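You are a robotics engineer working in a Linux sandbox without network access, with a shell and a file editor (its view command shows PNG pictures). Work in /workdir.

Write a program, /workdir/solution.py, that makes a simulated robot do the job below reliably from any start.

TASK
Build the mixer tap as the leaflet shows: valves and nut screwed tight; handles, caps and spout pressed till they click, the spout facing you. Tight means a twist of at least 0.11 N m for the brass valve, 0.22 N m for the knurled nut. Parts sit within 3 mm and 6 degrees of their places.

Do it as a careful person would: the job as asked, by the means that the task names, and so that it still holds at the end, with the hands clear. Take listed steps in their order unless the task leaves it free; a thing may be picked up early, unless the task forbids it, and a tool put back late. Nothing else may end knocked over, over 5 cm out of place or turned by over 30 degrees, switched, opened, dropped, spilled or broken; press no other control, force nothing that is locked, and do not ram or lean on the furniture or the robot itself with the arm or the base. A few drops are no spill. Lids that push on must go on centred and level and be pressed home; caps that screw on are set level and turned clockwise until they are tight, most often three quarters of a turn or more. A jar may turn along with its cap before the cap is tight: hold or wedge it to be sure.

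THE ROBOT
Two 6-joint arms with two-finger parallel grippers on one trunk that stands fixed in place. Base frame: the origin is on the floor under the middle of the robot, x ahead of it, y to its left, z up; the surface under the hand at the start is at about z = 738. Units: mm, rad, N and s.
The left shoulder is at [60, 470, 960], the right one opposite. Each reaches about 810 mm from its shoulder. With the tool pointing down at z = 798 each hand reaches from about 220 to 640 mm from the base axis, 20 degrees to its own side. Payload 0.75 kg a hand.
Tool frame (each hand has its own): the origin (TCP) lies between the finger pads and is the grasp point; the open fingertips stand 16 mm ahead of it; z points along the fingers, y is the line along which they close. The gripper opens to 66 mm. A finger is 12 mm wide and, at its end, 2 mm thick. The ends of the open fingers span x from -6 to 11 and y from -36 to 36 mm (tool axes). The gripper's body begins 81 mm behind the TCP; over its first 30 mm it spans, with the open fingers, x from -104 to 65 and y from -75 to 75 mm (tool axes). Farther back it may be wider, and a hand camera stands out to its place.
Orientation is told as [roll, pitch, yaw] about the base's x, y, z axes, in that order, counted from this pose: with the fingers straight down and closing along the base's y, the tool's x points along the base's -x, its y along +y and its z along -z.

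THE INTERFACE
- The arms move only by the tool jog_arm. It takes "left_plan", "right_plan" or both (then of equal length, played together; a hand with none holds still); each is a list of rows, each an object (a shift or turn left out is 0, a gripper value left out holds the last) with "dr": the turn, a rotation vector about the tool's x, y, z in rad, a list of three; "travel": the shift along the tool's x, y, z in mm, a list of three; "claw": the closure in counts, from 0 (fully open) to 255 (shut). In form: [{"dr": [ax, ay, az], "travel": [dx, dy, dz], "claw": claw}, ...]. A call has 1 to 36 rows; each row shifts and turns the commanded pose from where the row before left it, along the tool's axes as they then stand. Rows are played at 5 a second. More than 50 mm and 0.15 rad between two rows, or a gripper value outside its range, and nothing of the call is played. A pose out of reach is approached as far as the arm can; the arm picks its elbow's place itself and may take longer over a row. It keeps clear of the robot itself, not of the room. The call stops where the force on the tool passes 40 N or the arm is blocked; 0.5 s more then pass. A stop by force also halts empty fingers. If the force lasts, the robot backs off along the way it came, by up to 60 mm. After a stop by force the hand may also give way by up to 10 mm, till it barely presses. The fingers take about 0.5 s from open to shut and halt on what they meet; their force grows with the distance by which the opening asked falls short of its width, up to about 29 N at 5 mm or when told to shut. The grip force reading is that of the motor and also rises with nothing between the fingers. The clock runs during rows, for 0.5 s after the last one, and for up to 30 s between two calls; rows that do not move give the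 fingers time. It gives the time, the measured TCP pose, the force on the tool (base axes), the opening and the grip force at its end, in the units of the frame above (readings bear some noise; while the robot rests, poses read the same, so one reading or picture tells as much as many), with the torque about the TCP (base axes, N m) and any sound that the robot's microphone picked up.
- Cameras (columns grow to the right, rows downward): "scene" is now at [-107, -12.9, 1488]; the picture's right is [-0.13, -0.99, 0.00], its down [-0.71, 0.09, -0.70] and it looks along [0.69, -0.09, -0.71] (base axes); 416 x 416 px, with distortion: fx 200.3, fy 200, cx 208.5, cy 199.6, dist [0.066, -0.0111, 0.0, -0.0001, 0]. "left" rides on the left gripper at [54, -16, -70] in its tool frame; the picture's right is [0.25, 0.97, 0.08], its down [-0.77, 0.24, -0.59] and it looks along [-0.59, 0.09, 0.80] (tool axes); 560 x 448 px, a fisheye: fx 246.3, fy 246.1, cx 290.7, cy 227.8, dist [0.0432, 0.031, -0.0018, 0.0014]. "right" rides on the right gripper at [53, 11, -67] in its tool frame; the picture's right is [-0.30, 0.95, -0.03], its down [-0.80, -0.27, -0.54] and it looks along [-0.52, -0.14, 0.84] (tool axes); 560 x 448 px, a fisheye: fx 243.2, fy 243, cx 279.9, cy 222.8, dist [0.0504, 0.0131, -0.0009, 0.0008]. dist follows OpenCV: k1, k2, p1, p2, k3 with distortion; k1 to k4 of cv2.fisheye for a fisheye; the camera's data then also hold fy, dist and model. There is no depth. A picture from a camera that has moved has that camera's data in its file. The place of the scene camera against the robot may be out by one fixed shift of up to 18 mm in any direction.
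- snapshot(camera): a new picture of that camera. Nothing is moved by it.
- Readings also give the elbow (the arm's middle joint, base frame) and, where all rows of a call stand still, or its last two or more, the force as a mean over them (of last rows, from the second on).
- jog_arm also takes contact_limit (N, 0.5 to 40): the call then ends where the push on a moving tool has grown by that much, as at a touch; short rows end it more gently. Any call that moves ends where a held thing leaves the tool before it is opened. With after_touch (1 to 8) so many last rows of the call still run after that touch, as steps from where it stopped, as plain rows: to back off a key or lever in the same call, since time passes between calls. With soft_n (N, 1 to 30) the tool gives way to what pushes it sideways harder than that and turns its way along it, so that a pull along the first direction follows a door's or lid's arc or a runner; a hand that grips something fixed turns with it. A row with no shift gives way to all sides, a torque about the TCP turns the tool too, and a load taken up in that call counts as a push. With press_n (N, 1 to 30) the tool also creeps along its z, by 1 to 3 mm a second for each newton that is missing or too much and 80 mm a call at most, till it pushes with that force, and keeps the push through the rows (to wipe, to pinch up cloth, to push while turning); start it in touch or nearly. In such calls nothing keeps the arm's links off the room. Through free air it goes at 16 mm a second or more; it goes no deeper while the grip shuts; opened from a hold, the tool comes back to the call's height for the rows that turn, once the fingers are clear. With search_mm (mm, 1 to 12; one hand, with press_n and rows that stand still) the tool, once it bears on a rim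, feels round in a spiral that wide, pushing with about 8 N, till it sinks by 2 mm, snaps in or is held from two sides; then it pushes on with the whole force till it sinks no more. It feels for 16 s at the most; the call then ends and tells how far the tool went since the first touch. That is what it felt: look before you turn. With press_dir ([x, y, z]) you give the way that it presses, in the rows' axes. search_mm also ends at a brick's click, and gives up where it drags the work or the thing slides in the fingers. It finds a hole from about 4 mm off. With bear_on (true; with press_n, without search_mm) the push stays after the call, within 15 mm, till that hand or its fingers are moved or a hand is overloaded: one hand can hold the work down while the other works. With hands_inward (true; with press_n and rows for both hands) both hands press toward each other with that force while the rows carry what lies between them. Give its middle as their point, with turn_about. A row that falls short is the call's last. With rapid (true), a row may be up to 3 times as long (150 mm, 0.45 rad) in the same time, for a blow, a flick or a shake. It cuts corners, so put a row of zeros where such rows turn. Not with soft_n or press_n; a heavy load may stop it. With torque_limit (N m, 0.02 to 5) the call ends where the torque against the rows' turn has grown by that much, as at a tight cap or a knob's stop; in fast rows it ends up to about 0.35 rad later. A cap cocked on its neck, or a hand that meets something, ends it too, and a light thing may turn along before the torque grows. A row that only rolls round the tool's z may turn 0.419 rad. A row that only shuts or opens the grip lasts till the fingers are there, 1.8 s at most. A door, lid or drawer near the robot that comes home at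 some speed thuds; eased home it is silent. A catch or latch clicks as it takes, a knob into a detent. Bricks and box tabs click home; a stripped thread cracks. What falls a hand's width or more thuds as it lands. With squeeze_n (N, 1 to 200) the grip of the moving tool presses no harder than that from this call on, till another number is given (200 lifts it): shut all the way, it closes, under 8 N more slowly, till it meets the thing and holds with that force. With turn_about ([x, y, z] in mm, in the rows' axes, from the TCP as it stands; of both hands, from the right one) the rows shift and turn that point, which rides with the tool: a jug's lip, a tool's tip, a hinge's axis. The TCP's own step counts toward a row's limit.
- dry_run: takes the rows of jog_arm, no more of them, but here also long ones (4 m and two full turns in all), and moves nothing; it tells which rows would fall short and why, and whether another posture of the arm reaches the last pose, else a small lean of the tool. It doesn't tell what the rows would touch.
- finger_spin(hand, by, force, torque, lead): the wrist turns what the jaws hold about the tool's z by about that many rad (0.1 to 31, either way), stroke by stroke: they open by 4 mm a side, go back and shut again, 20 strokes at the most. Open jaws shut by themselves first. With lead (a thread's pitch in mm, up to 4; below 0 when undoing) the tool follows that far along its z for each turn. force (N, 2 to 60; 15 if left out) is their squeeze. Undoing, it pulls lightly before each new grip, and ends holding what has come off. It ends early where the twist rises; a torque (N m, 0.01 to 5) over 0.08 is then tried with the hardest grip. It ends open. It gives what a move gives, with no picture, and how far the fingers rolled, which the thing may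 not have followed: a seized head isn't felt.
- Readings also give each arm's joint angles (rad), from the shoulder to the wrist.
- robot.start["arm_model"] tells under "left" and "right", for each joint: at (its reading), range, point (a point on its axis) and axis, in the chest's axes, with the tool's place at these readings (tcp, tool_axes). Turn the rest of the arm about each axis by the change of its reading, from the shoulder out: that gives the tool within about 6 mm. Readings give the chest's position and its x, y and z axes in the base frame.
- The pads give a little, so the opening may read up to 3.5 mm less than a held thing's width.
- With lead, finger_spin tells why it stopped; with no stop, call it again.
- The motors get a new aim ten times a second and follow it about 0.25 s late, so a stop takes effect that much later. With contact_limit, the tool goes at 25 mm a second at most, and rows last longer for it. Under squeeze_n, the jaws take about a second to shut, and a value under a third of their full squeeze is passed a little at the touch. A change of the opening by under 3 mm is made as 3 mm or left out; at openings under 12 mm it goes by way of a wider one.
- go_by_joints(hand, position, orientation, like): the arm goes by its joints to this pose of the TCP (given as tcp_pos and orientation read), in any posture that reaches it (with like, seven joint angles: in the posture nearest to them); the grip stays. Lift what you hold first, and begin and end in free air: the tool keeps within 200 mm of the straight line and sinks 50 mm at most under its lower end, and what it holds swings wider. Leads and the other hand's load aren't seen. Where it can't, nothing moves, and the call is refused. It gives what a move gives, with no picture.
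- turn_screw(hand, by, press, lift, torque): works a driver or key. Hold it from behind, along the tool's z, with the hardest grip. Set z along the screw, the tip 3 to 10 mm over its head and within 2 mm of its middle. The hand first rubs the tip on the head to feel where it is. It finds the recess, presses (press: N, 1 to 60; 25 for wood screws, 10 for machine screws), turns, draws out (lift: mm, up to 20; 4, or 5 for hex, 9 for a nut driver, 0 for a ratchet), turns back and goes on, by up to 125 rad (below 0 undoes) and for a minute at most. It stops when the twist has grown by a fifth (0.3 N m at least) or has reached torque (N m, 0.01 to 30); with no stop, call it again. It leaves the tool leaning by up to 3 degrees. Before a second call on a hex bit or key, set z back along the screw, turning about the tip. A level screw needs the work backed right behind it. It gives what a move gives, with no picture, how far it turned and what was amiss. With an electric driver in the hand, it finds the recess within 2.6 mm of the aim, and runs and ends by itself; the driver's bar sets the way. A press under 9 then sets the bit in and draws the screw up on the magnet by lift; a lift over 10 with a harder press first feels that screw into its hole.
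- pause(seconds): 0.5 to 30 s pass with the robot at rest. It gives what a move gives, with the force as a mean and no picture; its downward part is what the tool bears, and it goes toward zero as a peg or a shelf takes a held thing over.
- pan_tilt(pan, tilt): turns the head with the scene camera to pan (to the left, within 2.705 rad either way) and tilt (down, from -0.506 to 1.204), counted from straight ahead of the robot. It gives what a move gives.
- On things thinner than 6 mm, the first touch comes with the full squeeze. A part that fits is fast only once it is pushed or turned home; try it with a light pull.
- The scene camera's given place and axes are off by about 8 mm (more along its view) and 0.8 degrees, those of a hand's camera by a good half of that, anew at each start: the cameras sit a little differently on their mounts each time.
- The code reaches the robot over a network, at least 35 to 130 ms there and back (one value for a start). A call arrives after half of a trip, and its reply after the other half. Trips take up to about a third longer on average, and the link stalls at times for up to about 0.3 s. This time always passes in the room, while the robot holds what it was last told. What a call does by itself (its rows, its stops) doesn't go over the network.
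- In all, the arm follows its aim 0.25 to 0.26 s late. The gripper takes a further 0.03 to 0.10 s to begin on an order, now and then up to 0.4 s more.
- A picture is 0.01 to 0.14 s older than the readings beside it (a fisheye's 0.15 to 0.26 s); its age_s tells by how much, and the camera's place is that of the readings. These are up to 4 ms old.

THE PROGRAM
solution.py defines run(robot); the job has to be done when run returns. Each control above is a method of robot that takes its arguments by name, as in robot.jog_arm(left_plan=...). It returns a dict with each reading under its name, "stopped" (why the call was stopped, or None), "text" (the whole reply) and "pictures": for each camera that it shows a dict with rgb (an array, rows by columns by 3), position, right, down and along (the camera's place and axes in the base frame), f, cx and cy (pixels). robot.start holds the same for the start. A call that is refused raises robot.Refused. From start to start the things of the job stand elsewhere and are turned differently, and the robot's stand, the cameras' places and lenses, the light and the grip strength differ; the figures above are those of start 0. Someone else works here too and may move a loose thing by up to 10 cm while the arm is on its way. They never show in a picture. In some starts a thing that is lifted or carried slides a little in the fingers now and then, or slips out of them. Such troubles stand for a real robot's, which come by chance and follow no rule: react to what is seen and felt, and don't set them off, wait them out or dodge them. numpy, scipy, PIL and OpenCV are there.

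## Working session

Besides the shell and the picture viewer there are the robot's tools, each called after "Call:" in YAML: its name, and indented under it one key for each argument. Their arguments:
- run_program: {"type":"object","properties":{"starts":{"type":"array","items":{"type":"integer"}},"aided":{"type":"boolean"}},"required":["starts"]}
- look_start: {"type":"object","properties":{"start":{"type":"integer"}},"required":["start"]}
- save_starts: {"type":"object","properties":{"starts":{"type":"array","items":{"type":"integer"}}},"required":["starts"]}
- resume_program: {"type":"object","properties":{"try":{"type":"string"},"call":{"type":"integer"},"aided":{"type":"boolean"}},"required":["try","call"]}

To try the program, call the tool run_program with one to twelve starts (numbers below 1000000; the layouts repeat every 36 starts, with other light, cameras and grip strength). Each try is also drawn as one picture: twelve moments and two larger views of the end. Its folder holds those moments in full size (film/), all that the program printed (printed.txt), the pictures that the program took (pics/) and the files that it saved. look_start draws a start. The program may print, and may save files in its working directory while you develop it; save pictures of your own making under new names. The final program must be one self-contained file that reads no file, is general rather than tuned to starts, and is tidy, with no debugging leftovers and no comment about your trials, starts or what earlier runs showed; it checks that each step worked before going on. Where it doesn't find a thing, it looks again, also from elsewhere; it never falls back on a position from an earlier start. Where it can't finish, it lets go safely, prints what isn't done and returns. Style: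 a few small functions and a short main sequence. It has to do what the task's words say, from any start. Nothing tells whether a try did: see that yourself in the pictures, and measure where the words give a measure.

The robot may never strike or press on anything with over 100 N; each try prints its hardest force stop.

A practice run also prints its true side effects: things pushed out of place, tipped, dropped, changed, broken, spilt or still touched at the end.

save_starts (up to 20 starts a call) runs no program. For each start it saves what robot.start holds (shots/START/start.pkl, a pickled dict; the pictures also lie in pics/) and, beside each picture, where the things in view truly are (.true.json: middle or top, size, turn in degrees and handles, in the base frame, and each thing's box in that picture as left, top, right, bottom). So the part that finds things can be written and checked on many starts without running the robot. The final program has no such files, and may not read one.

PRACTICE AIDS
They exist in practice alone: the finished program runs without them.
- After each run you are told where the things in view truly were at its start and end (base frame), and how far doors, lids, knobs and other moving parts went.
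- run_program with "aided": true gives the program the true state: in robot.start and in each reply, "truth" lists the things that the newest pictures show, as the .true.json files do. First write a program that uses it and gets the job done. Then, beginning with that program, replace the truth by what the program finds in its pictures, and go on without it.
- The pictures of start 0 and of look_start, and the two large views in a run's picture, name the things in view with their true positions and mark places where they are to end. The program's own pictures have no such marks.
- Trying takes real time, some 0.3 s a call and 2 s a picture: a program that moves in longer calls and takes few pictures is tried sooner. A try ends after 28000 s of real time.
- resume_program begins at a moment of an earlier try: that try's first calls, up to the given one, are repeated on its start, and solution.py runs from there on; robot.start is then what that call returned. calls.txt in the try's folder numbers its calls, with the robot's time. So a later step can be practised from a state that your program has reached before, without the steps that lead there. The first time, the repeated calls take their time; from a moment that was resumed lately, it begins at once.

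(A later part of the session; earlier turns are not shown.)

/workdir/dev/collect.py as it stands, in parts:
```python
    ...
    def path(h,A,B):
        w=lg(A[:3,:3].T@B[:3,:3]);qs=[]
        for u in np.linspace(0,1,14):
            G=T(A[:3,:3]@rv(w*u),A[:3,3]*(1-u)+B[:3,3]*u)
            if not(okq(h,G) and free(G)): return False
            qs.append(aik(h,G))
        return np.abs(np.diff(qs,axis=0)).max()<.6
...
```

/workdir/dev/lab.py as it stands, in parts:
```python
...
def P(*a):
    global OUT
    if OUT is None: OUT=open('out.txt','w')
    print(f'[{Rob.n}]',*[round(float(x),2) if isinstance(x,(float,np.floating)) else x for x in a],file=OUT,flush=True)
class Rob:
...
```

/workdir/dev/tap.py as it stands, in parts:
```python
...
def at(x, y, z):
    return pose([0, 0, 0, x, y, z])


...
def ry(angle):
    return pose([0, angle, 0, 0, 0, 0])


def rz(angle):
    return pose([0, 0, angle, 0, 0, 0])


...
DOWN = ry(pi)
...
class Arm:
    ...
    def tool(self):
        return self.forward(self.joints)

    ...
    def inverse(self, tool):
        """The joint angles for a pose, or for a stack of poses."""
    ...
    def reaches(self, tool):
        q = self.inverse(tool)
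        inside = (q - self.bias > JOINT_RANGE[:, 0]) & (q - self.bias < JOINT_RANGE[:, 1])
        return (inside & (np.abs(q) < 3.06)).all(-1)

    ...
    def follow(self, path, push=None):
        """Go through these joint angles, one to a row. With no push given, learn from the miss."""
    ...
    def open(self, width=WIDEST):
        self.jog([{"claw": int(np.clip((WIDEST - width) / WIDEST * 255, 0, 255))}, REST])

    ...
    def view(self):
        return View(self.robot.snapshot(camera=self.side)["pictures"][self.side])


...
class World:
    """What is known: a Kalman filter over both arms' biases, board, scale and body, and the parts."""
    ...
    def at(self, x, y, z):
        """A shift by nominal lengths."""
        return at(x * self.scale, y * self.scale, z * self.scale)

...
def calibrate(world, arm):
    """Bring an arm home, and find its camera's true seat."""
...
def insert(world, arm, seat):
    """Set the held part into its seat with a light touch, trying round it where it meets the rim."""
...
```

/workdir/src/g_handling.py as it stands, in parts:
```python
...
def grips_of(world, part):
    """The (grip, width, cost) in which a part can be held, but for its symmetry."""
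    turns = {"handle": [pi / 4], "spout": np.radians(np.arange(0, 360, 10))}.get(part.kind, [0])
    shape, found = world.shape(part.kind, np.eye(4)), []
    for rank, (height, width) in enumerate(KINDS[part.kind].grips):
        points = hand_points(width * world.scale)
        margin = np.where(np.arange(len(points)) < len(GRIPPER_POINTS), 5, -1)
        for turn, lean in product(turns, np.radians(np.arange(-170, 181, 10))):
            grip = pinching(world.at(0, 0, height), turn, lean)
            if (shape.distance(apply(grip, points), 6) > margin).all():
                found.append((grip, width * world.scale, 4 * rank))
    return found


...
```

```bash
cd /workdir && cat src/i_assembly.py dev/lab.py dev/see.py dev/plot.py dev/build.py tmp/off.py tmp/layouts.py
```

```text
# ---------------------------------------------------------------- building the tap

STEPS = [("ring", -80), ("ring", 80), ("valve", -80), ("valve", 80), ("cover", -80), ("cover", 80),
         ("bush", 0), ("nut", 0), ("handle", -80), ("handle", 80), ("cap", -80), ("cap", 80), ("spout", 0)]


def seats_of(world, kind, x):
    """The poses on the body in which a part may be set down."""
    return [world.at(x, 0, KINDS[kind].rest) @ rz(i * pi / 12) for i in range(4 if kind == "valve" else 1)]


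def fetch(world, kind, x):
    """Take a part so that it can go on its seat; if need be, lay it down elsewhere first."""
    for _ in range(4):
        parts = [arm.held for arm in world.arms if arm.held] or [
            part for part in world.parts
            if part.kind == kind and part.seat is None and (kind != "cap" or part.red == (x < 0))]
        if not parts:
            raise Failed(f"no {kind} is in sight")
        seats = [world.body @ seat for seat in seats_of(world, kind, x)]
        carry = min((best_carry(world, part, beginnings(world, part), seats) for part in parts),
                    key=lambda carry: min(carry.cost, 99) + norm((carry.part.frame - seats[0])[:2, 3]) / 50)
        if carry.cost < np.inf:
            seat = inv(world.body) @ carry.frame
            pick(world, carry)
            return carry.arm, seat
        put_down(world, best_relay(world, carry.part, seats))
    raise Failed(f"the {kind} can't be brought to its seat")


def insert(world, arm, seat):
    """Set the held part into its seat with a light touch, trying round it where it meets the rim."""
    kind = KINDS[arm.held.kind]
    depth, off = (kind.entry - kind.rest) * world.scale, (0, 0)

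    def goal(height):
        return at(*off, height) @ world.body @ seat @ inv(arm.hold)

    world.travel(arm, goal(depth + 35))
    watch(world, arm)
    for attempt in range(12):
        off = around(1, 0.7 * np.sqrt(attempt), phase=2.4 * attempt)[0, :2]
        arm.run_in(goal(depth + 14), goal(depth + 5))
        watch(world, arm)
        arm.settle(goal(depth + 14), goal(depth + 4), 0.9)
        if lower(arm, goal, depth, 0) < depth / 2:
            return
        arm.move(at(0, 0, 8) @ arm.tool, 4, push=0)
    raise Failed(f"the {arm.held.kind} does not go in")


def push_home(arm):
    """Push down harder and harder; tells whether it clicked."""
    start = arm.tool
    for push in (5, 8, 11, 14, 17, 20, 23, 26, 30):
        arm.move(at(0, 0, arm.tool[2, 3] - start[2, 3]) @ start, push=push)
        if "snap" in arm.text or "click" in arm.text:
            return True
        if arm.stopped or arm.tool[2, 3] < start[2, 3] - (8 if arm.held else 20):
            break
    return False


def inspect(world, arm, part):
    """Look at a part on the tap; tells the height of its foot. One that sits askew counts as loose."""
    support = refit(world, part, [world.look(arm)], (0.03, 0.03, 0.05, 0.7, 0.7, 3))
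    seen = inv(world.body) @ part.frame
    if support < 0.35:
        world.parts.remove(part)
        raise Failed(f"the {part.kind} is not on the tap")
    if norm((seen - part.seat)[:2, 3]) > 3.5 or seen[2, 2] < np.cos(0.15):
        part.seat, part.fast = None, False
        raise Failed(f"the {part.kind} sits askew")
    part.seat = flat(*part.seat[:2, 3], seen[2, 3], yaw_of(seen))
    part.frame = world.body @ part.seat
    return seen[2, 3] / world.scale


def arm_over(world, part):
    return min(world.arms, key=lambda arm: norm(part.frame[:3, 3] - arm.shoulder))


def screw(world, part):
    """Turn a part clockwise, stroke by stroke, until it is tight."""
    kind, arm = KINDS[part.kind], arm_over(world, part)
    height, width = kind.grips[0]
    grips = [pinching(world.at(0, 0, height), (i + 0.5) * pi / 3) for i in range(6)]
    grip = min(grips, key=lambda grip: abs((arm.inverse(part.frame @ grip) - arm.bias)[5] + 2.35))

    def goal(rise):
        return at(0, 0, rise) @ world.body @ part.seat @ grip

    arm.open()
    world.travel(arm, goal(50))
    world.look(arm)
    arm.run_in(goal(35), goal(20))
    world.look(arm)
    loose = None
    for _ in range(12):
        arm.settle(goal(10), goal(0), 1)
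        arm.shut()
        if not -7 < arm.width - width * world.scale < 1.5:
            raise Failed(f"the fingers missed the {part.kind}")
        arm.move(arm.tool, push=3)
        first = arm.angles[5]
        arm.roll(0.3, 0.1, torque_limit=0.12)
        loose = np.clip(arm.twist, 0, 0.2) if loose is None else loose
        if not arm.stopped:
            arm.roll(2.55 - arm.aim[5], 0.145, torque_limit=0.12)
        for _ in range(10 if arm.stopped else 0):
            if arm.twist < loose + kind.twist:
                arm.roll(0.035, 0.1)
        part.fast = arm.twist > loose + kind.twist
        turned = arm.angles[5] - first
        sunk = min(1.8 * turned / (2 * pi), part.seat[2, 3] - kind.level * world.scale)
        part.seat = at(0, 0, -sunk) @ part.seat @ rz(-turned)
        arm.open()
        if part.fast:
            break
        back = (arm.angles[5] + 2.9) // (pi / 3) * pi / 3
        arm.relax()
        arm.roll(-back, 0.4)
        grip = grip @ rz(-back)
    arm.move(at(0, 0, 45) @ arm.tool)
    arm.anchor()
    return arm


def press(world, part):
    """Press on a part's top with the fingertips."""
    kind, arm = KINDS[part.kind], arm_over(world, part)
    grips = np.array([world.at(0, 0, kind.height) @ rz(i * pi / 6) @ ry(lean) @ DOWN @ at(-3.5, 0, -16)
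                      for i in range(12) for lean in (0, 0.15)])
    grip = grips[strain(arm, part.frame @ grips).argmin()]

    def goal(height):
        return at(0, 0, height) @ part.frame @ grip

    arm.open(kind.press_width * world.scale)
    world.travel(arm, goal(35))
    world.look(arm)
    arm.settle(goal(16), goal(5), 0.9)
    arm.run_in(goal(16), goal(-1), push=0)
    part.fast = push_home(arm) or not kind.clicks
    arm.relax()
    arm.move(at(0, 0, 35) @ arm.tool)
    arm.anchor()
    arm.open()
    return arm


def mount(world, name, x):
    """One step of the leaflet: put the part on, make it fast and check it."""
    kind = KINDS[name]
    part = next((part for part in world.parts
                 if part.kind == name and part.seat is not None and abs(part.seat[0, 3] - x) < 20), None)
    if part is None:
        arm, seat = fetch(world, name, x)
        part = arm.held
        insert(world, arm, seat)
        part.fast = kind.clicks and push_home(arm)
        release(world, arm)
        part.seat = seat
        level = inspect(world, arm, part)
    if not part.fast and (kind.twist or kind.press_width):
        arm = screw(world, part) if kind.twist else press(world, part)
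        level = inspect(world, arm, part)
        if not part.fast:
            raise Failed(f"the {name} is not fast")


def back_off(world):
    """Free both hands of whatever they touch, keeping only a part that is truly held."""
    for arm in world.arms:
        if arm.held and arm.width < 3:
            world.parts.remove(arm.held)
            arm.held = None
        if norm((arm.tool - arm.home)[:3, 3]) > 60:
            arm.relax()
            if not arm.held:
                arm.open(arm.width + 12)
            arm.move(at(0, 0, 40) @ arm.tool if arm.held else arm.tool @ at(0, 0, -40), push=0)
            arm.anchor()


def persist(world, job, *details):
    """Do a job; where it fails, look round afresh and try again."""
    for attempt in range(5):
        try:
            if attempt:
                back_off(world)
                look_round(world, attempt)
            return job(world, *details)
        except Failed as trouble:
            print(f"{trouble}; trying again")
    raise Failed("it failed five times")


def run(robot):
    world, left = World(robot), list(STEPS)
    try:
        for arm in world.arms:
            calibrate(world, arm)
        look_round(world, 0)
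        persist(world, face_front)
        while left:
            persist(world, mount, *left[0])
            left.pop(0)
    except (Failed, robot.Refused) as trouble:
        print(f"Stopped: {trouble}. Not done:", ", ".join(name for name, _ in left))
    for arm in world.arms:
        world.travel(arm, arm.home)
import sys,pickle,os,time,traceback
import tap
from tap import *
np.set_printoptions(precision=1,suppress=True,linewidth=190)
NAME={'trim ring':'ring','nylon bush':'bush','knurled nut':'nut','valve cover':'cover','red cap':'cap','blue cap':'cap','cross handle':'handle','brass valve':'valve','curved spout':'spout'}
OUT=None;W=[None]
def P(*a):
    global OUT
    if OUT is None: OUT=open('out.txt','w')
    print(f'[{Rob.n}]',*[round(float(x),2) if isinstance(x,(float,np.floating)) else x for x in a],file=OUT,flush=True)
class Rob:
    n=0;truth=[];last=None;t=0
    def __init__(s,robot,n=0): s.r=robot;s.start=robot.start;s.Refused=robot.Refused;Rob.n=n;Rob.truth=robot.start.get('truth',[]);s.seen=list(Rob.truth)
    def __getattr__(s,name):
        def call(**kw):
            r=getattr(s.r,name)(**kw);Rob.n+=1;Rob.last=r;Rob.t=r.get('t',Rob.t)
            if 'truth' in r: Rob.truth=r['truth'];s.seen+=r['truth']
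            extra=[l for l in r['text'].split('\n') if not l.startswith(('t:','left_','right_','chest','head','left joints','right joints','stops so far','truth'))] if name!='snapshot' else []
            if extra: P('   >>',name,' / '.join(extra).split('; the commanded')[0][:230])
            return r
        return call
def keep(w,tag,*more):
    r=w.robot;w.robot=None
    for a in w.arms: a.robot=None
    pickle.dump((Rob.n,w,*more),open(f'state_{tag}.pkl','wb'));w.robot=r
    for a in w.arms: a.robot=r
def restore(robot,path):
    n,w=pickle.load(open(path,'rb'))[:2];w.robot=Rob(robot,n);W[0]=w
    for a in w.arms: a.robot=w.robot
    return w
def true_parts(w):
    seen=w.robot.seen;b=[t for t in seen if t['name']=='tap parts board'][-1];off=w.board[:3,3]-[*b['centre'][:2],b['foot_top_z'][0]+12*w.scale];out=[]
    for t in seen[::-1]:
        k=NAME.get(t['name'])
        if not k: continue
        if k=='spout': F=w.board@w.at(345,20.5,5.5)@rx(.05)
        else: F=at(*(t['centre']+off))@rz(np.radians(t['yaw']))@rx(np.radians(t['tilt']))@w.at(0,0,-KINDS[k].height/2)
        same=[p for p in out if p.kind==k]
        if len(same)<KINDS[k].count and all(norm((p.frame-F)[:3,3])>25 for p in same): out.append(Part(k,F,'red' in t['name']))
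    return out
def rel(name,near=None):
    """truth of a thing in the body's frame"""
    b=[t for t in Rob.truth if t['name']=='tap body']
    if not b: return ''
    b=b[0];B=inv(at(*b['centre'][:2],b['foot_top_z'][0])@rz(np.radians(b['yaw'])));s=b['size'][0]/260
    L=[(apply(B,[*t['centre'][:2],t['foot_top_z'][0]])/s,t['yaw']-b['yaw'],t['tilt']) for t in Rob.truth if NAME.get(t['name'])==name]
    if near is not None: L=sorted(L,key=lambda l:norm(l[0][:2]-near[:2]))[:1]
    return 'T'+' '.join(f'{l[0]} y{l[1]:.0f} t{l[2]}' for l in L)
def show(M): return np.r_[M[:3,3],np.degrees(turn_of(M))]
def onbody(w,F):
    M=inv(w.body)@F;return f'{M[:3,3]/w.scale} y{np.degrees(yaw_of(M)):.0f} t{np.degrees(np.arccos(min(1,M[2,2]))):.1f}'
def where(w,p,F=None):
    F=p.frame if F is None else F;return f'{p.kind} {onbody(w,F)} '+rel(p.kind,(inv(w.body)@F)[:3,3])
def inhand(a): return where(W[0],a.held,a.tool@a.hold) if a.held else ''
def hook(name,before=None,after=None,owner=tap):
    f=getattr(owner,name)
    def g(*a,**k):
        if before: before(*a,**k)
        t=time.process_time();r=f(*a,**k);g.cpu=time.process_time()-t
        if after: after(r,*a,**k)
        return r
    setattr(owner,name,g)
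def tb(): return [(t['centre'][:2],t['yaw'],t['tilt']) for t in Rob.truth if t['name'] in('tap body','tap parts board')]
def lean(M): return int(round(np.degrees(np.arccos(np.clip(-M[2,2],-1,1)))))
def instrument():
    tap.print=lambda *a:P('!!',*a)
    hook('__init__',after=lambda r,w,robot:W.__setitem__(0,w),owner=World)
    hook('locate',after=lambda r,w,a,v,wide:r or P('   locate failed',v.fit.support,[(len(f),round(float(f.sum()/(len(f)+.01)),2)) for f in v.fit.found]),owner=World)
    hook('calibrate',after=lambda r,*a:P('calibrate',r))
    hook('mount',before=lambda w,k,x:(P('==',k,x,'t',Rob.t),keep(w,Rob.n)))
    hook('face_front',before=lambda w:(P('== body t',Rob.t),keep(w,Rob.n)))
    hook('plan_walk',after=lambda r,w:P('walk',(r[0]*[1,57.3]).round().astype(int).tolist(),[p.kind for p in r[1]]))
    hook('swing',after=lambda r,w,*a:P('swung',w.state[17:19],np.degrees(wrap(w.state[19])),tb()))
    hook('relax',before=lambda a:norm(a.force)>18 and P('   relax from',a.force,a.twist,a.width),owner=Arm)
    hook('pick',before=lambda w,c:P('pick',c.arm.side,'cost',c.cost,'leans',lean(c.part.frame@c.grip),lean(c.frame@c.grip),where(w,c.part)),after=lambda r,w,c:P('   got',c.arm.width-c.width,show(c.grip@c.arm.hold)))
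    hook('best_relay',after=lambda r,w,*a:P('relay to',onbody(w,r.frame),'cpu',tap.best_relay.cpu))
    hook('refit',after=lambda r,w,p,v,s:len(v)==1 and (P('   refit',r,where(w,p)),keep(w,Rob.n)))
    hook('refit_hold',after=lambda r,w,a,v:(P('   hold',r,v.fit.support,a.hold[:3,3],inhand(a)),keep(w,Rob.n)))
    hook('lower',after=lambda r,a,g,s,e:P('   lower',r,'of',s,a.force,inhand(a)))
    hook('push_home',after=lambda r,a:P('   push',r,a.force,inhand(a)))
    hook('roll',after=lambda r,a,ang,*x,**k:ang>0 and P('   roll',ang,a.angles[5],'tw',a.twist,a.width,a.force),owner=Arm)
    def saveviews(r,w,*a):
        P('survey',len(r),np.array([v.fit.support for v in r])*100//1,w.state[12:]);keep(w,f'survey{Rob.n}',[(v.lens,v.frame,v.cover) for v in r],true_parts(w) if Rob.truth else None,w.robot.seen[-600:])
    hook('survey',after=saveviews)
def truth_look(w,attempt):
    if not w.scale: P('overview',w.overview());w.parts=[Part('spout',w.board@w.at(345,20.5,5.5)@rx(.05))]
    if len(w.parts)==13: return
    tap.survey(w);old=[p for p in w.parts if p.seat is not None or p in [a.held for a in w.arms]]
    w.parts=old+[p for p in true_parts(w) if all(o.kind!=p.kind or norm((o.frame-p.frame)[:3,3])>25 for o in old)]
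def go(robot,state=None,first=0):
    instrument()
    try:
        if state is None: return tap.run(Rob(robot))
        w=restore(robot,'/workdir/runs/'+state)
        if first<0: tap.persist(w,tap.face_front)
        for s in STEPS[max(first,0):]: tap.persist(w,tap.mount,*s)
        for a in w.arms: w.travel(a,a.home)
    except Exception: P('!! CRASH',traceback.format_exc())
    finally: P('END t',Rob.t,'cpu',time.process_time())
import json,glob,pickle
from tap import *;from plot import grid,panel
np.set_printoptions(precision=2,suppress=True,linewidth=190)
def pic(run,call):
    """picture taken at (or last before) this call"""
    calls=[l.split() for l in open(f'{run}/calls.txt') if l[0].isdigit()];later=sum(int(c[0])>call and c[-1]=='snapshot' for c in calls)
    F=sorted(glob.glob(f'{run}/pics/*.png'),key=lambda f:int(f.split('/')[-1].split('_')[0]));f=F[-1-later]
    p=json.load(open(f[:-3]+'json'));p['rgb']=cv2.imread(f)[...,::-1].copy();p['file']=f;return p
def crop(v,target,half=40,n=400,pts=(),up=(0,0,1)):
    d=np.array(target)-v.eye;L=norm(d);z=d/L;x=np.cross(z,up);x/=norm(x);y=np.cross(z,x)
    g=(np.arange(n)+.5)/n*2*half-half;Q=np.array(target)+g[None,:,None]*x+g[:,None,None]*y
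    im=sample(v.lens['rgb'],v.project(apply(inv(v.frame),Q)),cv2.INTER_CUBIC)[...,::-1]
    im=np.clip(im*(225/np.percentile(v.lens['rgb'],97)),0,255).astype('u1').copy()
    for k,Pt in enumerate(pts):
        u=np.reshape(Pt,(-1,3))-v.eye;u=u/(u@z)[:,None]*L
        for a in (np.c_[u@x,u@y]+half)/(2*half)*n-.5:
            if np.abs(a).max()<3000: cv2.circle(im,tuple(np.round(a*4).astype(int)),4,[(0,255,0),(0,0,255),(255,0,255),(255,255,0)][k%4],-1,cv2.LINE_AA,2)
    return im
def label(im,t): cv2.putText(im,str(t),(3,13),0,.42,(0,0,0),3);cv2.putText(im,str(t),(3,13),0,.42,(0,255,255),1,cv2.LINE_AA);return im
def dots(w,v,kind,F,others=Shape()):
    M=F@scaled(w.scale);return apply(M,v.outline(SHAPES[kind],M,others)[:,0])
def state(run,tag):
    n,w=pickle.load(open(f'{run}/state_{tag}.pkl','rb'));p=pic(run,n);v=View(p);a=[a for a in w.arms if a.side in p['file'][-12:]][0];v.frame=a.tool@a.mount;return w,a,v
import numpy as np,cv2
COL=[(200,0,0),(0,0,220),(0,150,0),(0,140,220),(160,0,160),(120,120,0),(0,0,0)]
def panel(series,title='',W=380,H=260,lines=True):
    im=np.full((H,W,3),255,'u1');xs=np.concatenate([np.asarray(s[0],float) for s in series]);ys=np.concatenate([np.asarray(s[1],float) for s in series])
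    x0,x1,y0,y1=xs.min(),xs.max()+1e-9,ys.min(),ys.max()+1e-9
    P=lambda x,y:(int(40+(x-x0)/(x1-x0)*(W-50)),int(H-20-(y-y0)/(y1-y0)*(H-40)))
    if y0<0<y1: cv2.line(im,P(x0,0),P(x1,0),(200,200,200))
    if x0<0<x1: cv2.line(im,P(0,y0),P(0,y1),(200,200,200))
    for k,(x,y) in enumerate(series):
        pts=[P(a,b) for a,b in zip(x,y)]
        if lines: cv2.polylines(im,[np.array(pts)],False,COL[k%7],1,cv2.LINE_AA)
        for p in pts: cv2.circle(im,p,2,COL[k%7],-1)
    for t,p in((title,(60,12)),(f'{y1:.3g}',(0,24)),(f'{y0:.3g}',(0,H-20)),(f'{x0:.3g}',(30,H-4)),(f'{x1:.3g}',(W-45,H-4))): cv2.putText(im,t,p,0,.4,(0,0,0),1,cv2.LINE_AA)
    cv2.rectangle(im,(0,0),(W-1,H-1),(180,180,180));return im
def grid(ims,cols,out='/workdir/tmp/m.png'):
    H=max(i.shape[0] for i in ims);W=max(i.shape[1] for i in ims)
    ims=[np.pad(i,((0,H-i.shape[0]),(0,W-i.shape[1]),(0,0))) for i in ims]
    while len(ims)%cols: ims.append(np.zeros_like(ims[0]))
    cv2.imwrite(out,np.vstack([np.hstack(ims[i:i+cols]) for i in range(0,len(ims),cols)]))
import glob,sys
src='\n\n'.join(open(f).read() for f in sorted(glob.glob('/workdir/src/*.py')))
open('/workdir/dev/tap.py','w').write(src)
if 'final' in sys.argv: open('/workdir/solution.py','w').write(src)
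import sys,time;sys.path[:0]=['/workdir/dev','/workdir/tmp']
from lab import *
from layouts import things
class R:
    def __init__(s,k): s.start=pickle.load(open(f'/workdir/shots/{k}/start.pkl','rb'));s.seen=things(k)
def fake(k):
    r=R(k);w=World(r);b=[t for t in r.seen if t['name']=='tap parts board'][0];o=[t for t in r.seen if t['name']=='tap body'][0];s=b['size'][0]/780
    w.state[12:]=*b['centre'][:2],b['foot_top_z'][0]+12*s,np.radians(b['yaw']),s,*o['centre'][:2],np.radians(o['yaw']);w.parts=true_parts(w)
    for a in w.arms: a.angles=a.aim=a.inverse(a.home)
    return w
class V: located=True
def follow(a,path,push=None):
    a.angles=a.aim=np.array(path[-1])
    if (np.abs(np.diff(path,axis=0))>.6).any(): LOG.append('JUMP')
Arm.follow=follow;Arm.jog=lambda *a,**k:None;Arm.anchor=lambda a:None;World.look=lambda *a,**k:V;tap.refit=lambda *a:1;tap.refit_hold=lambda *a:1
Arm.open=lambda a,w=66:setattr(a,'width',min(w,66));Arm.shut=lambda a:setattr(a,'width',getattr(a,'next',50))
hook('pick',before=lambda w,c:(setattr(c.arm,'next',c.width-1),LOG.append(f'{c.part.kind[:2]}{c.arm.side[0].upper()}{lean(c.part.frame@c.grip)}/{lean(c.frame@c.grip)}')))
hook('swing',before=lambda *a:LOG.append('S'));hook('put_down',after=lambda *a:LOG.append('>'))
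def one(k):
    global LOG;LOG=[];w=fake(k);t=time.process_time()
    try: tap.face_front(w);LOG.append(f'yaw{np.degrees(w.state[19]):.0f}')
    except Failed as e: LOG.append(f'FAIL({e})')
    for kind,x in STEPS:
        try:
            a,seat=tap.fetch(w,kind,x);p=a.held;insert(w,a,seat);release(w,a);p.seat=seat@w.at(0,0,KINDS[kind].level-KINDS[kind].rest);p.frame=w.body@p.seat
        except Failed as e:
            LOG.append(f'FAIL({kind} {e})')
            for a in w.arms: a.held=None;a.angles=a.inverse(a.home)
    return f'{k} '+' '.join(l.replace('0/0','') if l[3:]=='0/0' else l for l in LOG)+f' {time.process_time()-t:.0f}s'
if __name__=='__main__':
    from multiprocessing import Pool
    for l in Pool(2).imap(one,[int(a) for a in sys.argv[1:]] or range(36)): print(l,flush=True)
import json,sys,numpy as np,cv2
def things(s):
    seen={}
    for c in ['scene','right','left']:
        for t in json.load(open(f'/workdir/shots/{s}/pics/000_{c}.true.json'))['things']:
            seen[(t['name'],tuple(t['centre']))]=t
    return list(seen.values())
if __name__=='__main__':
    ims=[]
    col={'tap body':(60,60,60),'brass valve':(0,180,220),'cross handle':(200,0,200),'valve cover':(0,160,0),'nylon bush':(255,200,0),'knurled nut':(0,0,0),'trim ring':(128,128,128),'red cap':(0,0,255),'blue cap':(255,0,0),'curved spout':(100,100,0),'tap parts board':(100,160,200),'tap leaflet':(200,200,200)}
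    for s in range(36):
        T=things(s); im=np.full((260,480,3),255,'u1')
        P=lambda p:(int(220-p[1]*0.42),int(330-p[0]*0.42))
        for sy in (470,-470): cv2.circle(im,P((60,sy)),int(585*.42),(220,220,255),1)
        b=[t for t in T if t['name']=='tap parts board'][0]; y=np.radians(b['yaw']); Rb=np.array([[np.cos(y),-np.sin(y)],[np.sin(y),np.cos(y)]]); sc=b['size'][0]/747
        line=f"{s:2d} n={len(T)} board {b['centre'][:2]} z{b['foot_top_z'][0]} yaw{b['yaw']} s={sc:.3f} "
        for t in T:
            y=np.radians(t['yaw']);R=np.array([[np.cos(y),-np.sin(y)],[np.sin(y),np.cos(y)]]);c=np.array(t['centre'][:2]);sz=t['size']
            if t['name']=='brass valve': sz=[sz[0],sz[2]]
            if t['name'] in('tap body','brass valve','tap parts board','curved spout','tap leaflet'):
                pts=[P(c+R@(np.array(k)*sz[:2]/2)) for k in [(1,1),(1,-1),(-1,-1),(-1,1)]]
                cv2.polylines(im,[np.array(pts)],True,col[t['name']],1)
                if t['name']=='tap body': cv2.line(im,pts[1],pts[2],(0,0,255),2)
            else: cv2.circle(im,P(c),int(sz[0]*.21),col.get(t['name'],(0,255,255)),1)
            if t['name']=='tap body': line+=f"body {t['centre'][:2]} yaw{t['yaw']} "
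            if (t['name'] not in('brass valve','curved spout') and t['tilt']>0) or (t['name']=='brass valve' and t['tilt']!=90) or t['name'] not in col: line+=f"[{t['name']} tilt {t['tilt']}] "
            elif t['foot_top_z'][0]<b['foot_top_z'][0]+4 and t['name'] not in('tap parts board','tap leaflet'): line+=f"({t['name']} off) "
        print(line)
        cv2.putText(im,str(s),(5,20),0,0.7,(0,0,0),2);cv2.rectangle(im,(0,0),(479,259),(0,0,0))
        ims.append(im)
    for k in range(2):
        cv2.imwrite(f'/workdir/tmp/lay{k}.png',np.vstack([np.hstack(ims[k*18+i*3:k*18+i*3+3]) for i in range(6)]))
```

View /workdir/start0/pics/000_right.png

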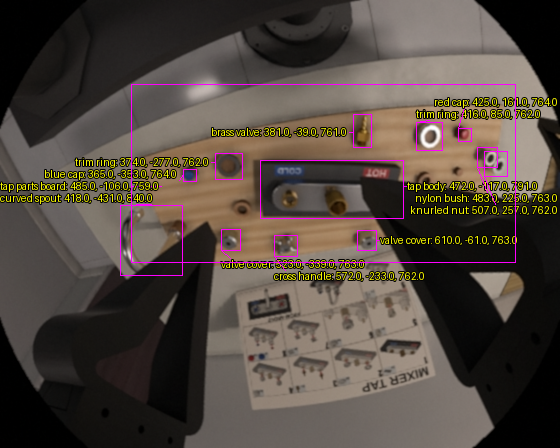

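```bash
cd /workdir && export OMP_NUM_THREADS=1 OPENBLAS_NUM_THREADS=1 && sed -i 's/turns = {"handle": \[pi \/ 4\], "spout"/turns = {"valve": [pi \/ 6], "handle": [pi \/ 4], "spout"/' src/g_handling.py && python dev/build.py && timeout 570 python tmp/off.py
```

```text
0 vaR > S S yaw-90 riL10/10 riR vaR30/60 FAIL(valve the valve can't be taken where it lies) coR coR30/30 buL30/30 nuL30/30 haR haL30/30 > haL30/30 > haL30/30 > haL30/30 > FAIL(handle the handle can't be brought to its seat) caL20/20 caR20/20 spR3/0 15s
1 S S S S S S S yaw-86 riL10/10 riR FAIL(valve the valve can't be taken where it lies) FAIL(valve the valve can't be taken where it lies) coL20/20 coR buL30/30 nuL30/30 haL20/20 haR20/20 caL20/20 caR20/20 spR3/0 13s
2 vaR > vaL10/10 > S S S S S S S S S S S S S S S S S S S S S S FAIL(the body does not come round) riR30/30 riR vaL40/50 vaR30/60 coL40/40 coR32/10 buL40/40 nuL40/40 haL40/40 haR10/10 caL40/40 caR30/30 spR29/30 19s
3 vaR10/10 > coR10/10 > S S S S S S S S S S S S S S S S S S S S S S FAIL(the body does not come round) riR10/10 riR20/20 vaL50/40 vaR30/60 coL30/30 coR buL40/40 nuL40/40 haL30/30 haR50/50 caL30/30 caR20/20 spR3/0 23s
4 S S S S S S S S S S S S S S S S S S S S S S S S FAIL(the body does not come round) riR10/10 riR vaR30/60 vaR30/60 coL20/20 FAIL(cover the cover can't be taken where it lies) buL40/40 nuL40/40 haL30/30 FAIL(handle the handle can't be taken where it lies) caR20/20 caR20/20 spR3/0 21s
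5 vaL > S S yaw-90 riL riR vaL50/40 vaR > vaR40/50 coL20/20 coR20/20 FAIL(cover no free way for the arm) buL20/20 nuL20/20 haL FAIL(handle the handle can't be taken where it lies) caL caR20/20 spR7/10 16s
6 S S S S yaw-87 riL10/10 riR vaL40/50 vaR50/40 coL10/10 coR10/10 buL20/20 nuR haL10/10 haL33/40 caL10/10 caR20/20 spR3/0 8s
7 S yaw-83 riL10/10 riR vaL20/20 > vaL40/50 FAIL(valve the valve can't be taken where it lies) coL10/10 coL40/40 buL20/20 nuL20/20 haL10/10 haR caL10/10 caR20/20 spR23/20 10s
8 S S yaw-93 riL10/10 riR vaR30/60 FAIL(valve the valve can't be taken where it lies) coL10/10 coR20/20 buL30/30 nuL30/30 haR haR10/10 caL10/10 caR20/20 spR3/0 8s
9 vaR1/10 > coL10/10 > S S S S S S FAIL(the body is out of reach) riR20/20 riR30/30 vaR40/50 vaR50/40 coL30/30 coL40/40 buL40/40 nuL23/40 haL40/40 FAIL(handle the handle can't be taken where it lies) caL40/40 caR30/30 spR18/20 14s
10 FAIL(the valve can't be taken where it lies) riR riR10/10 FAIL(valve the valve can't be taken where it lies) vaL40/50 coR coR buR40/40 nuL50/50 haR10/10 haL50/50 caR30/30 caR30/30 spR3/0 9s
11 S S S S S vaL > S S S S S S S S S S S S S S S S S S FAIL(the body does not come round) riL20/20 riR vaL40/50 vaL > vaR40/50 coR coR30/30 buL40/40 nuL40/40 haR10/10 haL30/30 > haR20/20 caL20/20 caR30/30 spR3/0 29s
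12 S S yaw-87 riL riR vaR40/50 FAIL(valve the valve can't be taken where it lies) coR10/10 coR30/30 buL20/20 nuL20/20 haL FAIL(handle the handle can't be taken where it lies) caL caR20/20 spR3/0 8s
13 yaw-88 riL riL vaL40/50 vaL > vaR50/40 coL coR30/30 buL nuL20/20 haL haL caL10/10 caL30/30 FAIL(cap no free way for the arm) spL41/40 15s
14 S S FAIL(the body is out of reach) riL riR50/50 vaR30/60 FAIL(valve the valve can't be taken where it lies) coL coL30/30 buL10/10 nuL10/10 haL10/10 haR > haL40/40 caL caR50/50 spR3/0 > spL20/20 20s
15 yaw-94 riL riL vaL40/50 FAIL(valve the valve can't be taken where it lies) coL coL30/30 buL nuL20/20 haL haL caL caL20/20 spL51/50 6s
16 coR > S S S S S S S S S S S S S S S S S S S S S S S FAIL(the body does not come round) riR10/10 riR vaR20/20 > vaR40/50 vaR10/10 > vaR40/50 coR10/10 coR buL40/40 nuL30/30 haL20/20 haR40/40 caL20/20 caR30/30 spR3/0 30s
17 haL > vaL > S S S S S yaw-92 riL riR vaL50/40 FAIL(valve the valve can't be taken where it lies) coL10/20 coR40/40 buL nuL haL haL10/10 caL caR30/30 spR29/30 16s
18 S yaw-88 riR riR vaR > vaR40/50 FAIL(valve no valve is in sight) coR30/30 coR30/30 buL50/50 nuL > nuR20/20 haR haR30/30 caR20/20 caR30/30 spR3/0 17s
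19 vaL10/10 > S yaw-83 riL10/10 riR vaL40/50 vaR40/50 coL10/10 coL40/40 buL20/20 nuR10/10 haL20/20 haR10/10 caL10/10 caR20/20 spR7/10 19s
20 S S S yaw-86 riL riR vaL > vaL40/50 vaR > vaR40/50 coL10/10 coR20/20 buL20/20 nuL2/20 haR20/20 haL40/40 caL10/10 caR20/20 spR3/0 22s
21 coL20/20 > S S FAIL(the body is out of reach) riL riR > riL30/30 vaL30/60 FAIL(valve the valve can't be taken where it lies) coL coL30/30 buL10/10 nuL10/10 haL10/10 FAIL(handle the handle can't be taken where it lies) caL caR50/50 spR13/10 > spL20/20 24s
22 haR > S S S S yaw-89 riR10/10 riR vaR30/60 vaR > vaR50/40 coL20/20 coR30/30 buL40/40 nuL40/40 haR haL20/20 > haR30/30 caL20/20 caR20/20 spR7/10 20s
23 yaw-86 riL riR vaL > vaL50/40 vaR > vaR50/40 coR20/20 coR buL20/20 nuL6/20 haL haR caL caR20/20 spR13/10 19s
24 nuR > vaR > vaR10/10 > S S FAIL(the body is out of reach) riR30/30 riR vaR10/10 > vaR50/40 vaR > vaR50/40 coR30/30 coL40/40 FAIL(cover no free way for the arm) buL40/40 nuR10/10 haR40/40 haL50/50 caL40/40 caR30/30 spR29/30 22s
25 S S yaw-89 riL riR vaL40/50 vaR30/60 coL coR buL nuL20/20 haL haR caL caR20/20 spR13/10 7s
26 S S S S S S S S S S S S S S S S S S S S S S S S FAIL(the body does not come round) riL10/10 riR vaL40/50 vaL10/10 > vaR50/40 coL10/10 coR20/20 buL20/20 nuL20/20 haL10/10 haR20/20 caL10/10 caR20/20 spR23/20 22s
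27 coR > S S S S S S S S S S S S S S S S S S S S S S S FAIL(the body does not come round) riR20/20 riR FAIL(valve the valve can't be taken where it lies) FAIL(valve the valve can't be taken where it lies) coL20/20 coR buL30/30 nuL20/20 haL16/20 haR caL20/20 caR20/20 spR18/20 16s
28 S S S yaw-93 riR riR vaR30/60 vaR50/40 coR coR20/20 buL50/49 > buL41/40 nuL40/40 haL20/20 haR20/20 caR20/20 caR30/30 FAIL(cap no free way for the arm) spR3/0 14s
29 S yaw-92 riL riR vaL > vaL40/50 FAIL(valve the valve can't be taken where it lies) coR20/20 coL40/40 buL10/10 nuL10/10 haL haR20/20 caL caR20/20 spR13/10 16s
30 vaR10/10 > S yaw-126 riR30/30 riR30/30 vaR10/10 > vaR40/50 vaR10/10 > vaR40/50 coL20/20 > coR30/30 coL10/10 > coR10/10 buL10/10 > buR20/20 nuR20/20 haR30/30 > haR40/40 haL10/10 > haR10/10 caL10/10 > caR40/40 caR20/20 spR30/30 28s
31 vaL > S S S S yaw-85 riL10/10 riR vaL40/50 vaR40/40 > vaR30/30 > vaR30/60 coR10/10 coR50/50 buL30/30 nuL30/30 haL20/20 FAIL(handle the handle can't be taken where it lies) caL10/10 caR20/20 spR3/0 19s
32 vaL20/20 > S yaw106 riR20/20 riL30/30 vaR40/50 vaL40/50 coR20/20 coL30/30 buL50/50 nuL50/50 haR40/40 FAIL(handle no free way for the arm) haL30/30 caL > caR20/20 caR30/30 spR28/30 FAIL(spout no free way for the arm) 16s
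33 coL10/10 > S S FAIL(the body is out of reach) riL riL20/20 vaL10/10 > vaL50/40 FAIL(valve the valve can't be taken where it lies) coL coL20/20 buL10/10 nuL10/10 haL haR30/30 > haL30/30 caL caL50/50 spR13/10 > spL20/20 27s
34 S S S yaw-91 riR20/20 riR vaL50/40 vaR40/50 coR10/10 coR40/40 buL30/30 nuL30/30 haL20/20 haR10/10 caL20/20 caR30/30 spR3/0 9s
35 S S S S S S S yaw-89 riL riR vaL40/50 FAIL(valve the valve can't be taken where it lies) coR20/20 coL30/30 buL10/10 nuL10/10 haL haR caL caR20/20 spR13/10 12s
```

```bash
cd /workdir && ls runs/ | tail -30; ls runs/014_start25 runs/014_start25/film 2>/dev/null | head -60
```

```text
002_start1
005_start0
006_start0
006_start1
006_start2
006_start3
007_start0
007_start10
007_start16
007_start28
007_start3
007_start5
008_start4
008_start7
009_start25
009_start26
009_start29
009_start7
010_start26
011_start25
012_start25
013_start25
014_start25
015_start25
016_start25
017_start25
018_start25
018_start7
019_start7
runs/014_start25:
calls.txt
film
film.png
out.txt
pics
printed.txt
solution.py
state_bush0.pkl
state_bush0in.pkl
state_bush0over.pkl
state_bush0pressed.pkl
state_cap-80.pkl
state_cap-80in.pkl
state_cap-80over.pkl
state_cover-80.pkl
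state_cover-80in.pkl
state_cover-80over.pkl
state_handle-80.pkl
state_handle-80in.pkl
state_handle-80over.pkl
state_nut0.pkl
state_nut0in.pkl
state_nut0over.pkl
state_nut0tight.pkl
state_spout0.pkl
state_spout0in.pkl
state_spout0over.pkl

runs/014_start25/film:
00_201s.png
01_238s.png
02_267s.png
03_314s.png
04_357s.png
05_419s.png
06_467s.png
07_550s.png
08_617s.png
09_733s.png
10_813s.png
11_942s.png
```

```bash
cd /workdir && python -c "
import cv2,numpy as np
ims=[]
for s in (0,3,7,12):
    im=cv2.imread(f'shots/{s}/pics/000_scene.png'); ims.append(cv2.resize(im[60:300,40:380],None,fx=2.2,fy=2.2,interpolation=cv2.INTER_CUBIC))
cv2.imwrite('tmp/m.png',np.vstack([np.hstack(ims[:2]),np.hstack(ims[2:])]))"
```

```text
(no output)
```

View /workdir/tmp/m.png

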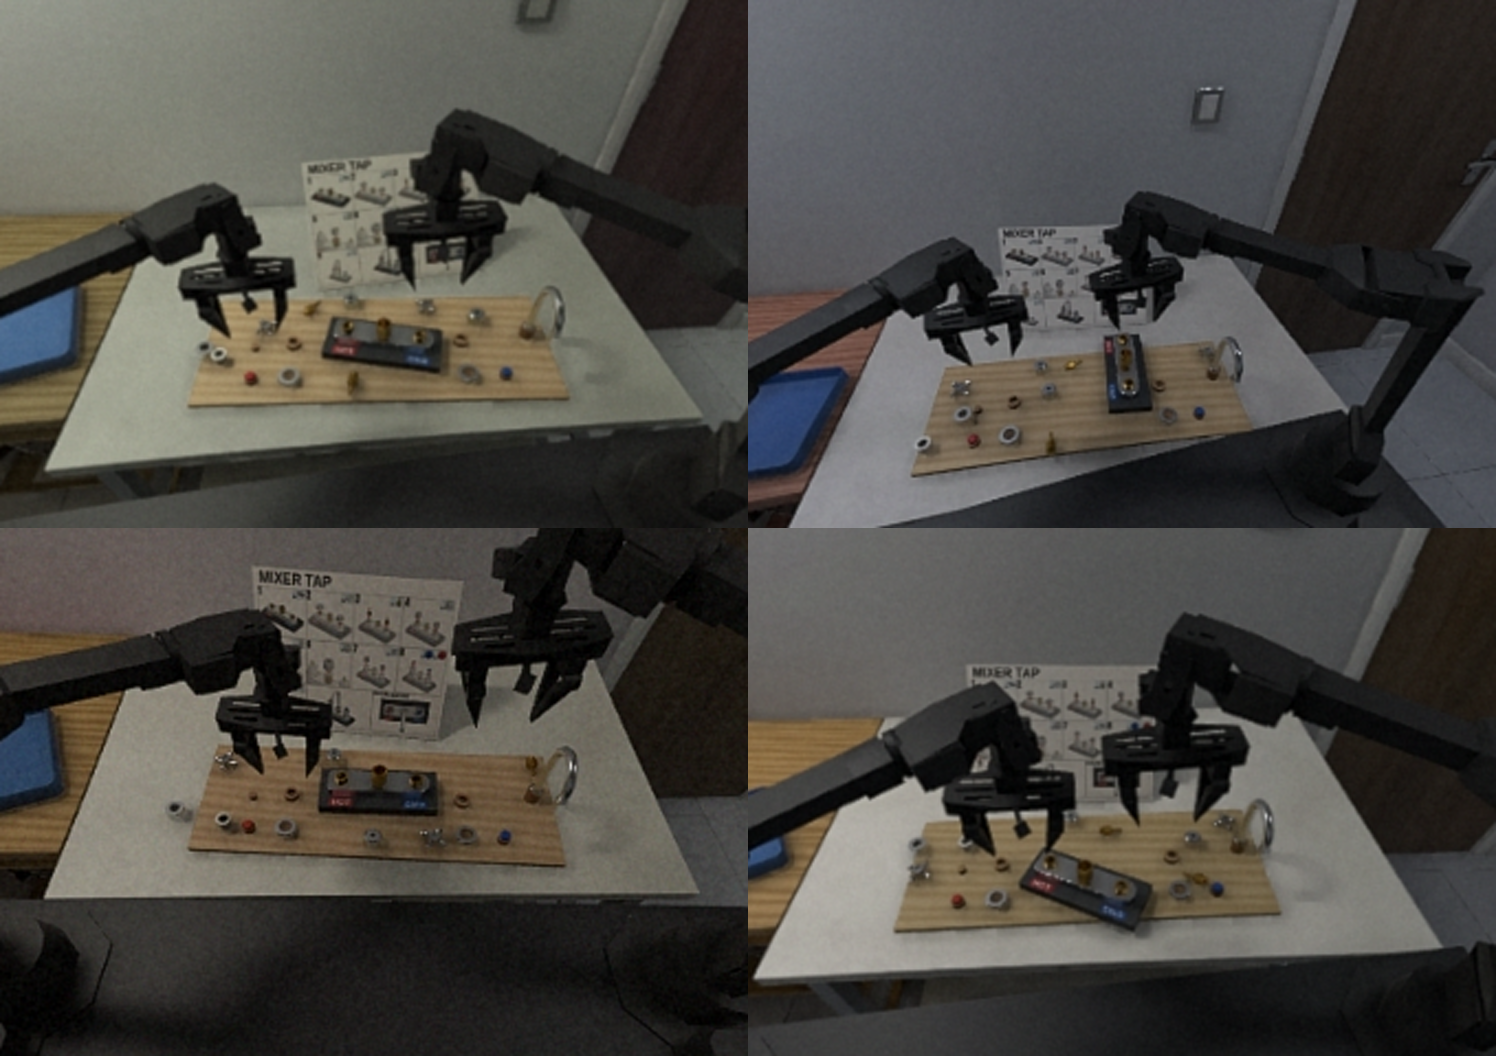

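View /workdir/runs/014_start25/film.png

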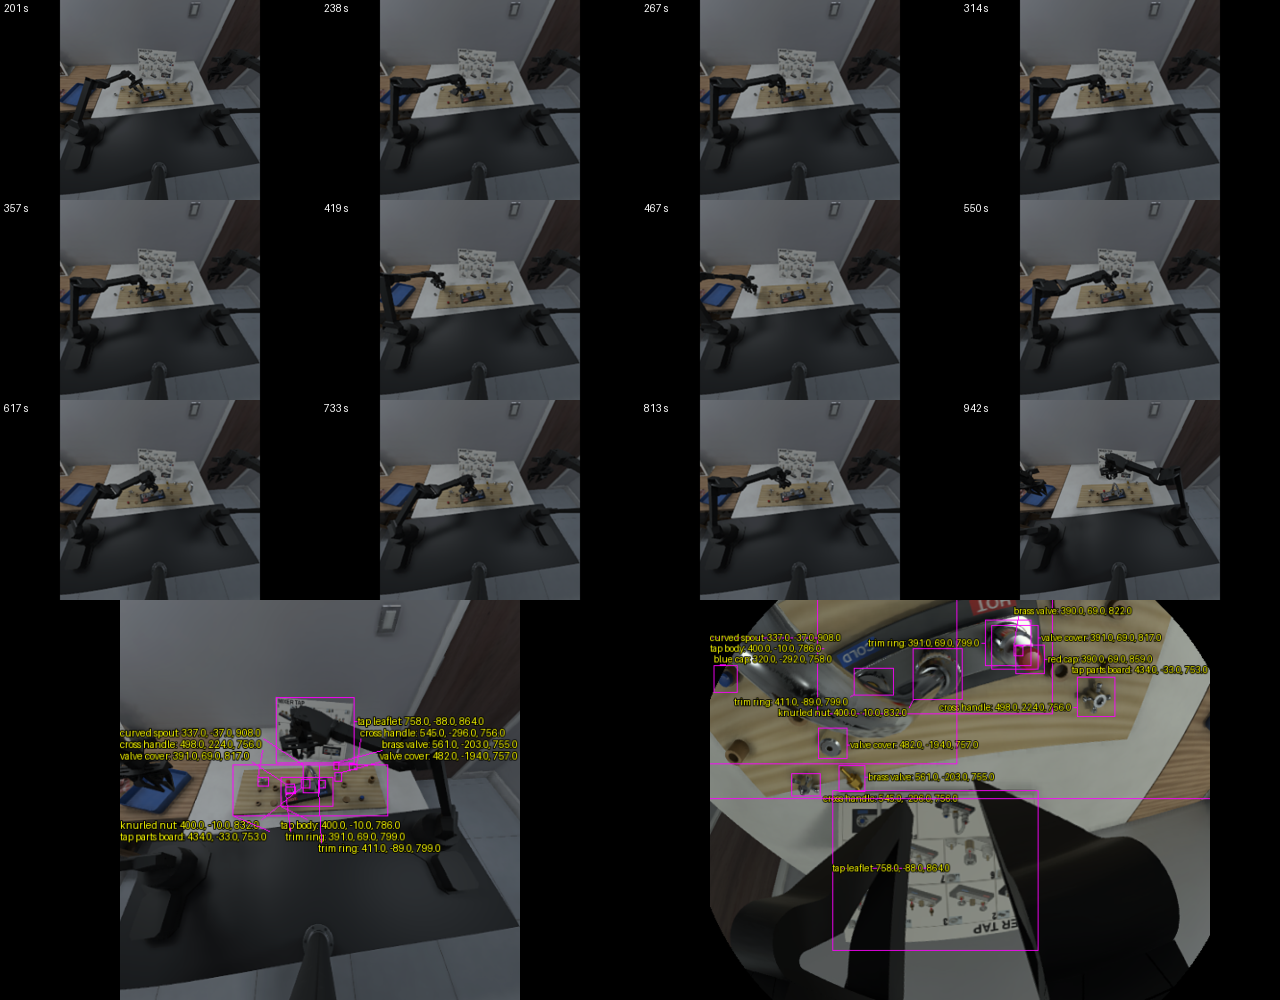

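```bash
cd /workdir && cat > solution.py <<'E'
import sys;sys.path.insert(0,'/workdir/dev')
from lab import *
def run(robot):
    w=World(Rob(robot));L,R=w.arms
    for a in w.arms: calibrate(w,a)
    def go(a,T):
        q=a.inverse(T);P(a.side,q,a.reaches(T));a.follow(list(np.linspace(a.joints,q,25)))
    go(R,at(400,-120,1080)@rz(pi/2)@ry(-1.0)@DOWN)
    out=[]
    for k in (-2,-1,0,1,2,3,4):
        go(L,at(400,130,980)@rz(k*pi/4-pi/4)@DOWN)
        v=R.view();out.append((v.lens,R.tool@R.mount,L.tool))
    pickle.dump(out,open('hand.pkl','wb'))
E
cat runs/019_start7/solution.py | head -5
```

```text
import sys;sys.path.insert(0,'/workdir/dev')
from lab import *
def run(robot):
    w=World(Rob(robot));arm=w.arms[0];L=[];Z={'travel':[0,0,0]};arm.anchor()
    def go(M):
```

Call:
run_program:
  starts: [25]
  aided: true

```text
start 25: the program ran to its end; ended at 64 s after 31 calls; force stops 0; side effects: none; picture: runs/020_start25/film.png
truly, at the start (base frame, mm): tap body middle [393.0, -7.0, 786.0], turned -83.0 degrees; trim ring middle [349.0, 163.0, 756.0], turned 130.0 degrees; valve cover middle [535.0, 326.0, 757.0], turned -127.0 degrees; trim ring middle [320.0, -210.0, 756.0], turned -93.0 degrees; valve cover middle [476.0, -188.0, 757.0], turned 169.0 degrees; nylon bush middle [476.0, 394.0, 746.0], turned 31.0 degrees; brass valve middle [300.0, 162.0, 754.0], turned 160.0 degrees; cross handle middle [482.0, 226.0, 756.0], turned 163.0 degrees; red cap middle [348.0, 245.0, 758.0], turned -93.0 degrees; brass valve middle [555.0, -196.0, 755.0], turned -78.0 degrees; cross handle middle [540.0, -289.0, 756.0], turned -142.0 degrees; blue cap middle [316.0, -289.0, 758.0], turned -93.0 degrees; knurled nut middle [508.0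, 32.0, 756.0], turned -36.0 degrees; curved spout middle [375.0, -367.0, 837.0], turned -93.0 degrees; tap parts board middle [426.0, -27.0, 753.0], turned -93.0 degrees; tap leaflet middle [758.0, -88.0, 864.0], turned -107.0 degrees
truly, at the end (base frame, mm): tap body middle [393.0, -7.0, 786.0], turned -83.0 degrees; trim ring middle [349.0, 163.0, 756.0], turned 130.0 degrees; valve cover middle [535.0, 326.0, 757.0], turned -127.0 degrees; trim ring middle [320.0, -210.0, 756.0], turned -93.0 degrees; valve cover middle [476.0, -188.0, 757.0], turned 169.0 degrees; nylon bush middle [476.0, 394.0, 746.0], turned 31.0 degrees; brass valve middle [300.0, 162.0, 754.0], turned 160.0 degrees; cross handle middle [482.0, 226.0, 756.0], turned 163.0 degrees; red cap middle [348.0, 245.0, 758.0], turned -93.0 degrees; brass valve middle [555.0, -196.0, 755.0], turned -78.0 degrees; cross handle middle [540.0, -289.0, 756.0], turned -142.0 degrees; knurled nut middle [508.0, 32.0, 756.0], turned -36.0 degrees; curved spout middle [375.0, -367.0, 837.0], turned -93.0 degrees; tap parts board middle [426.0, -27.0, 753.0], turned -93.0 degrees; tap leaflet middle [758.0, -88.0, 864.0], turned -107.0 degrees
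```

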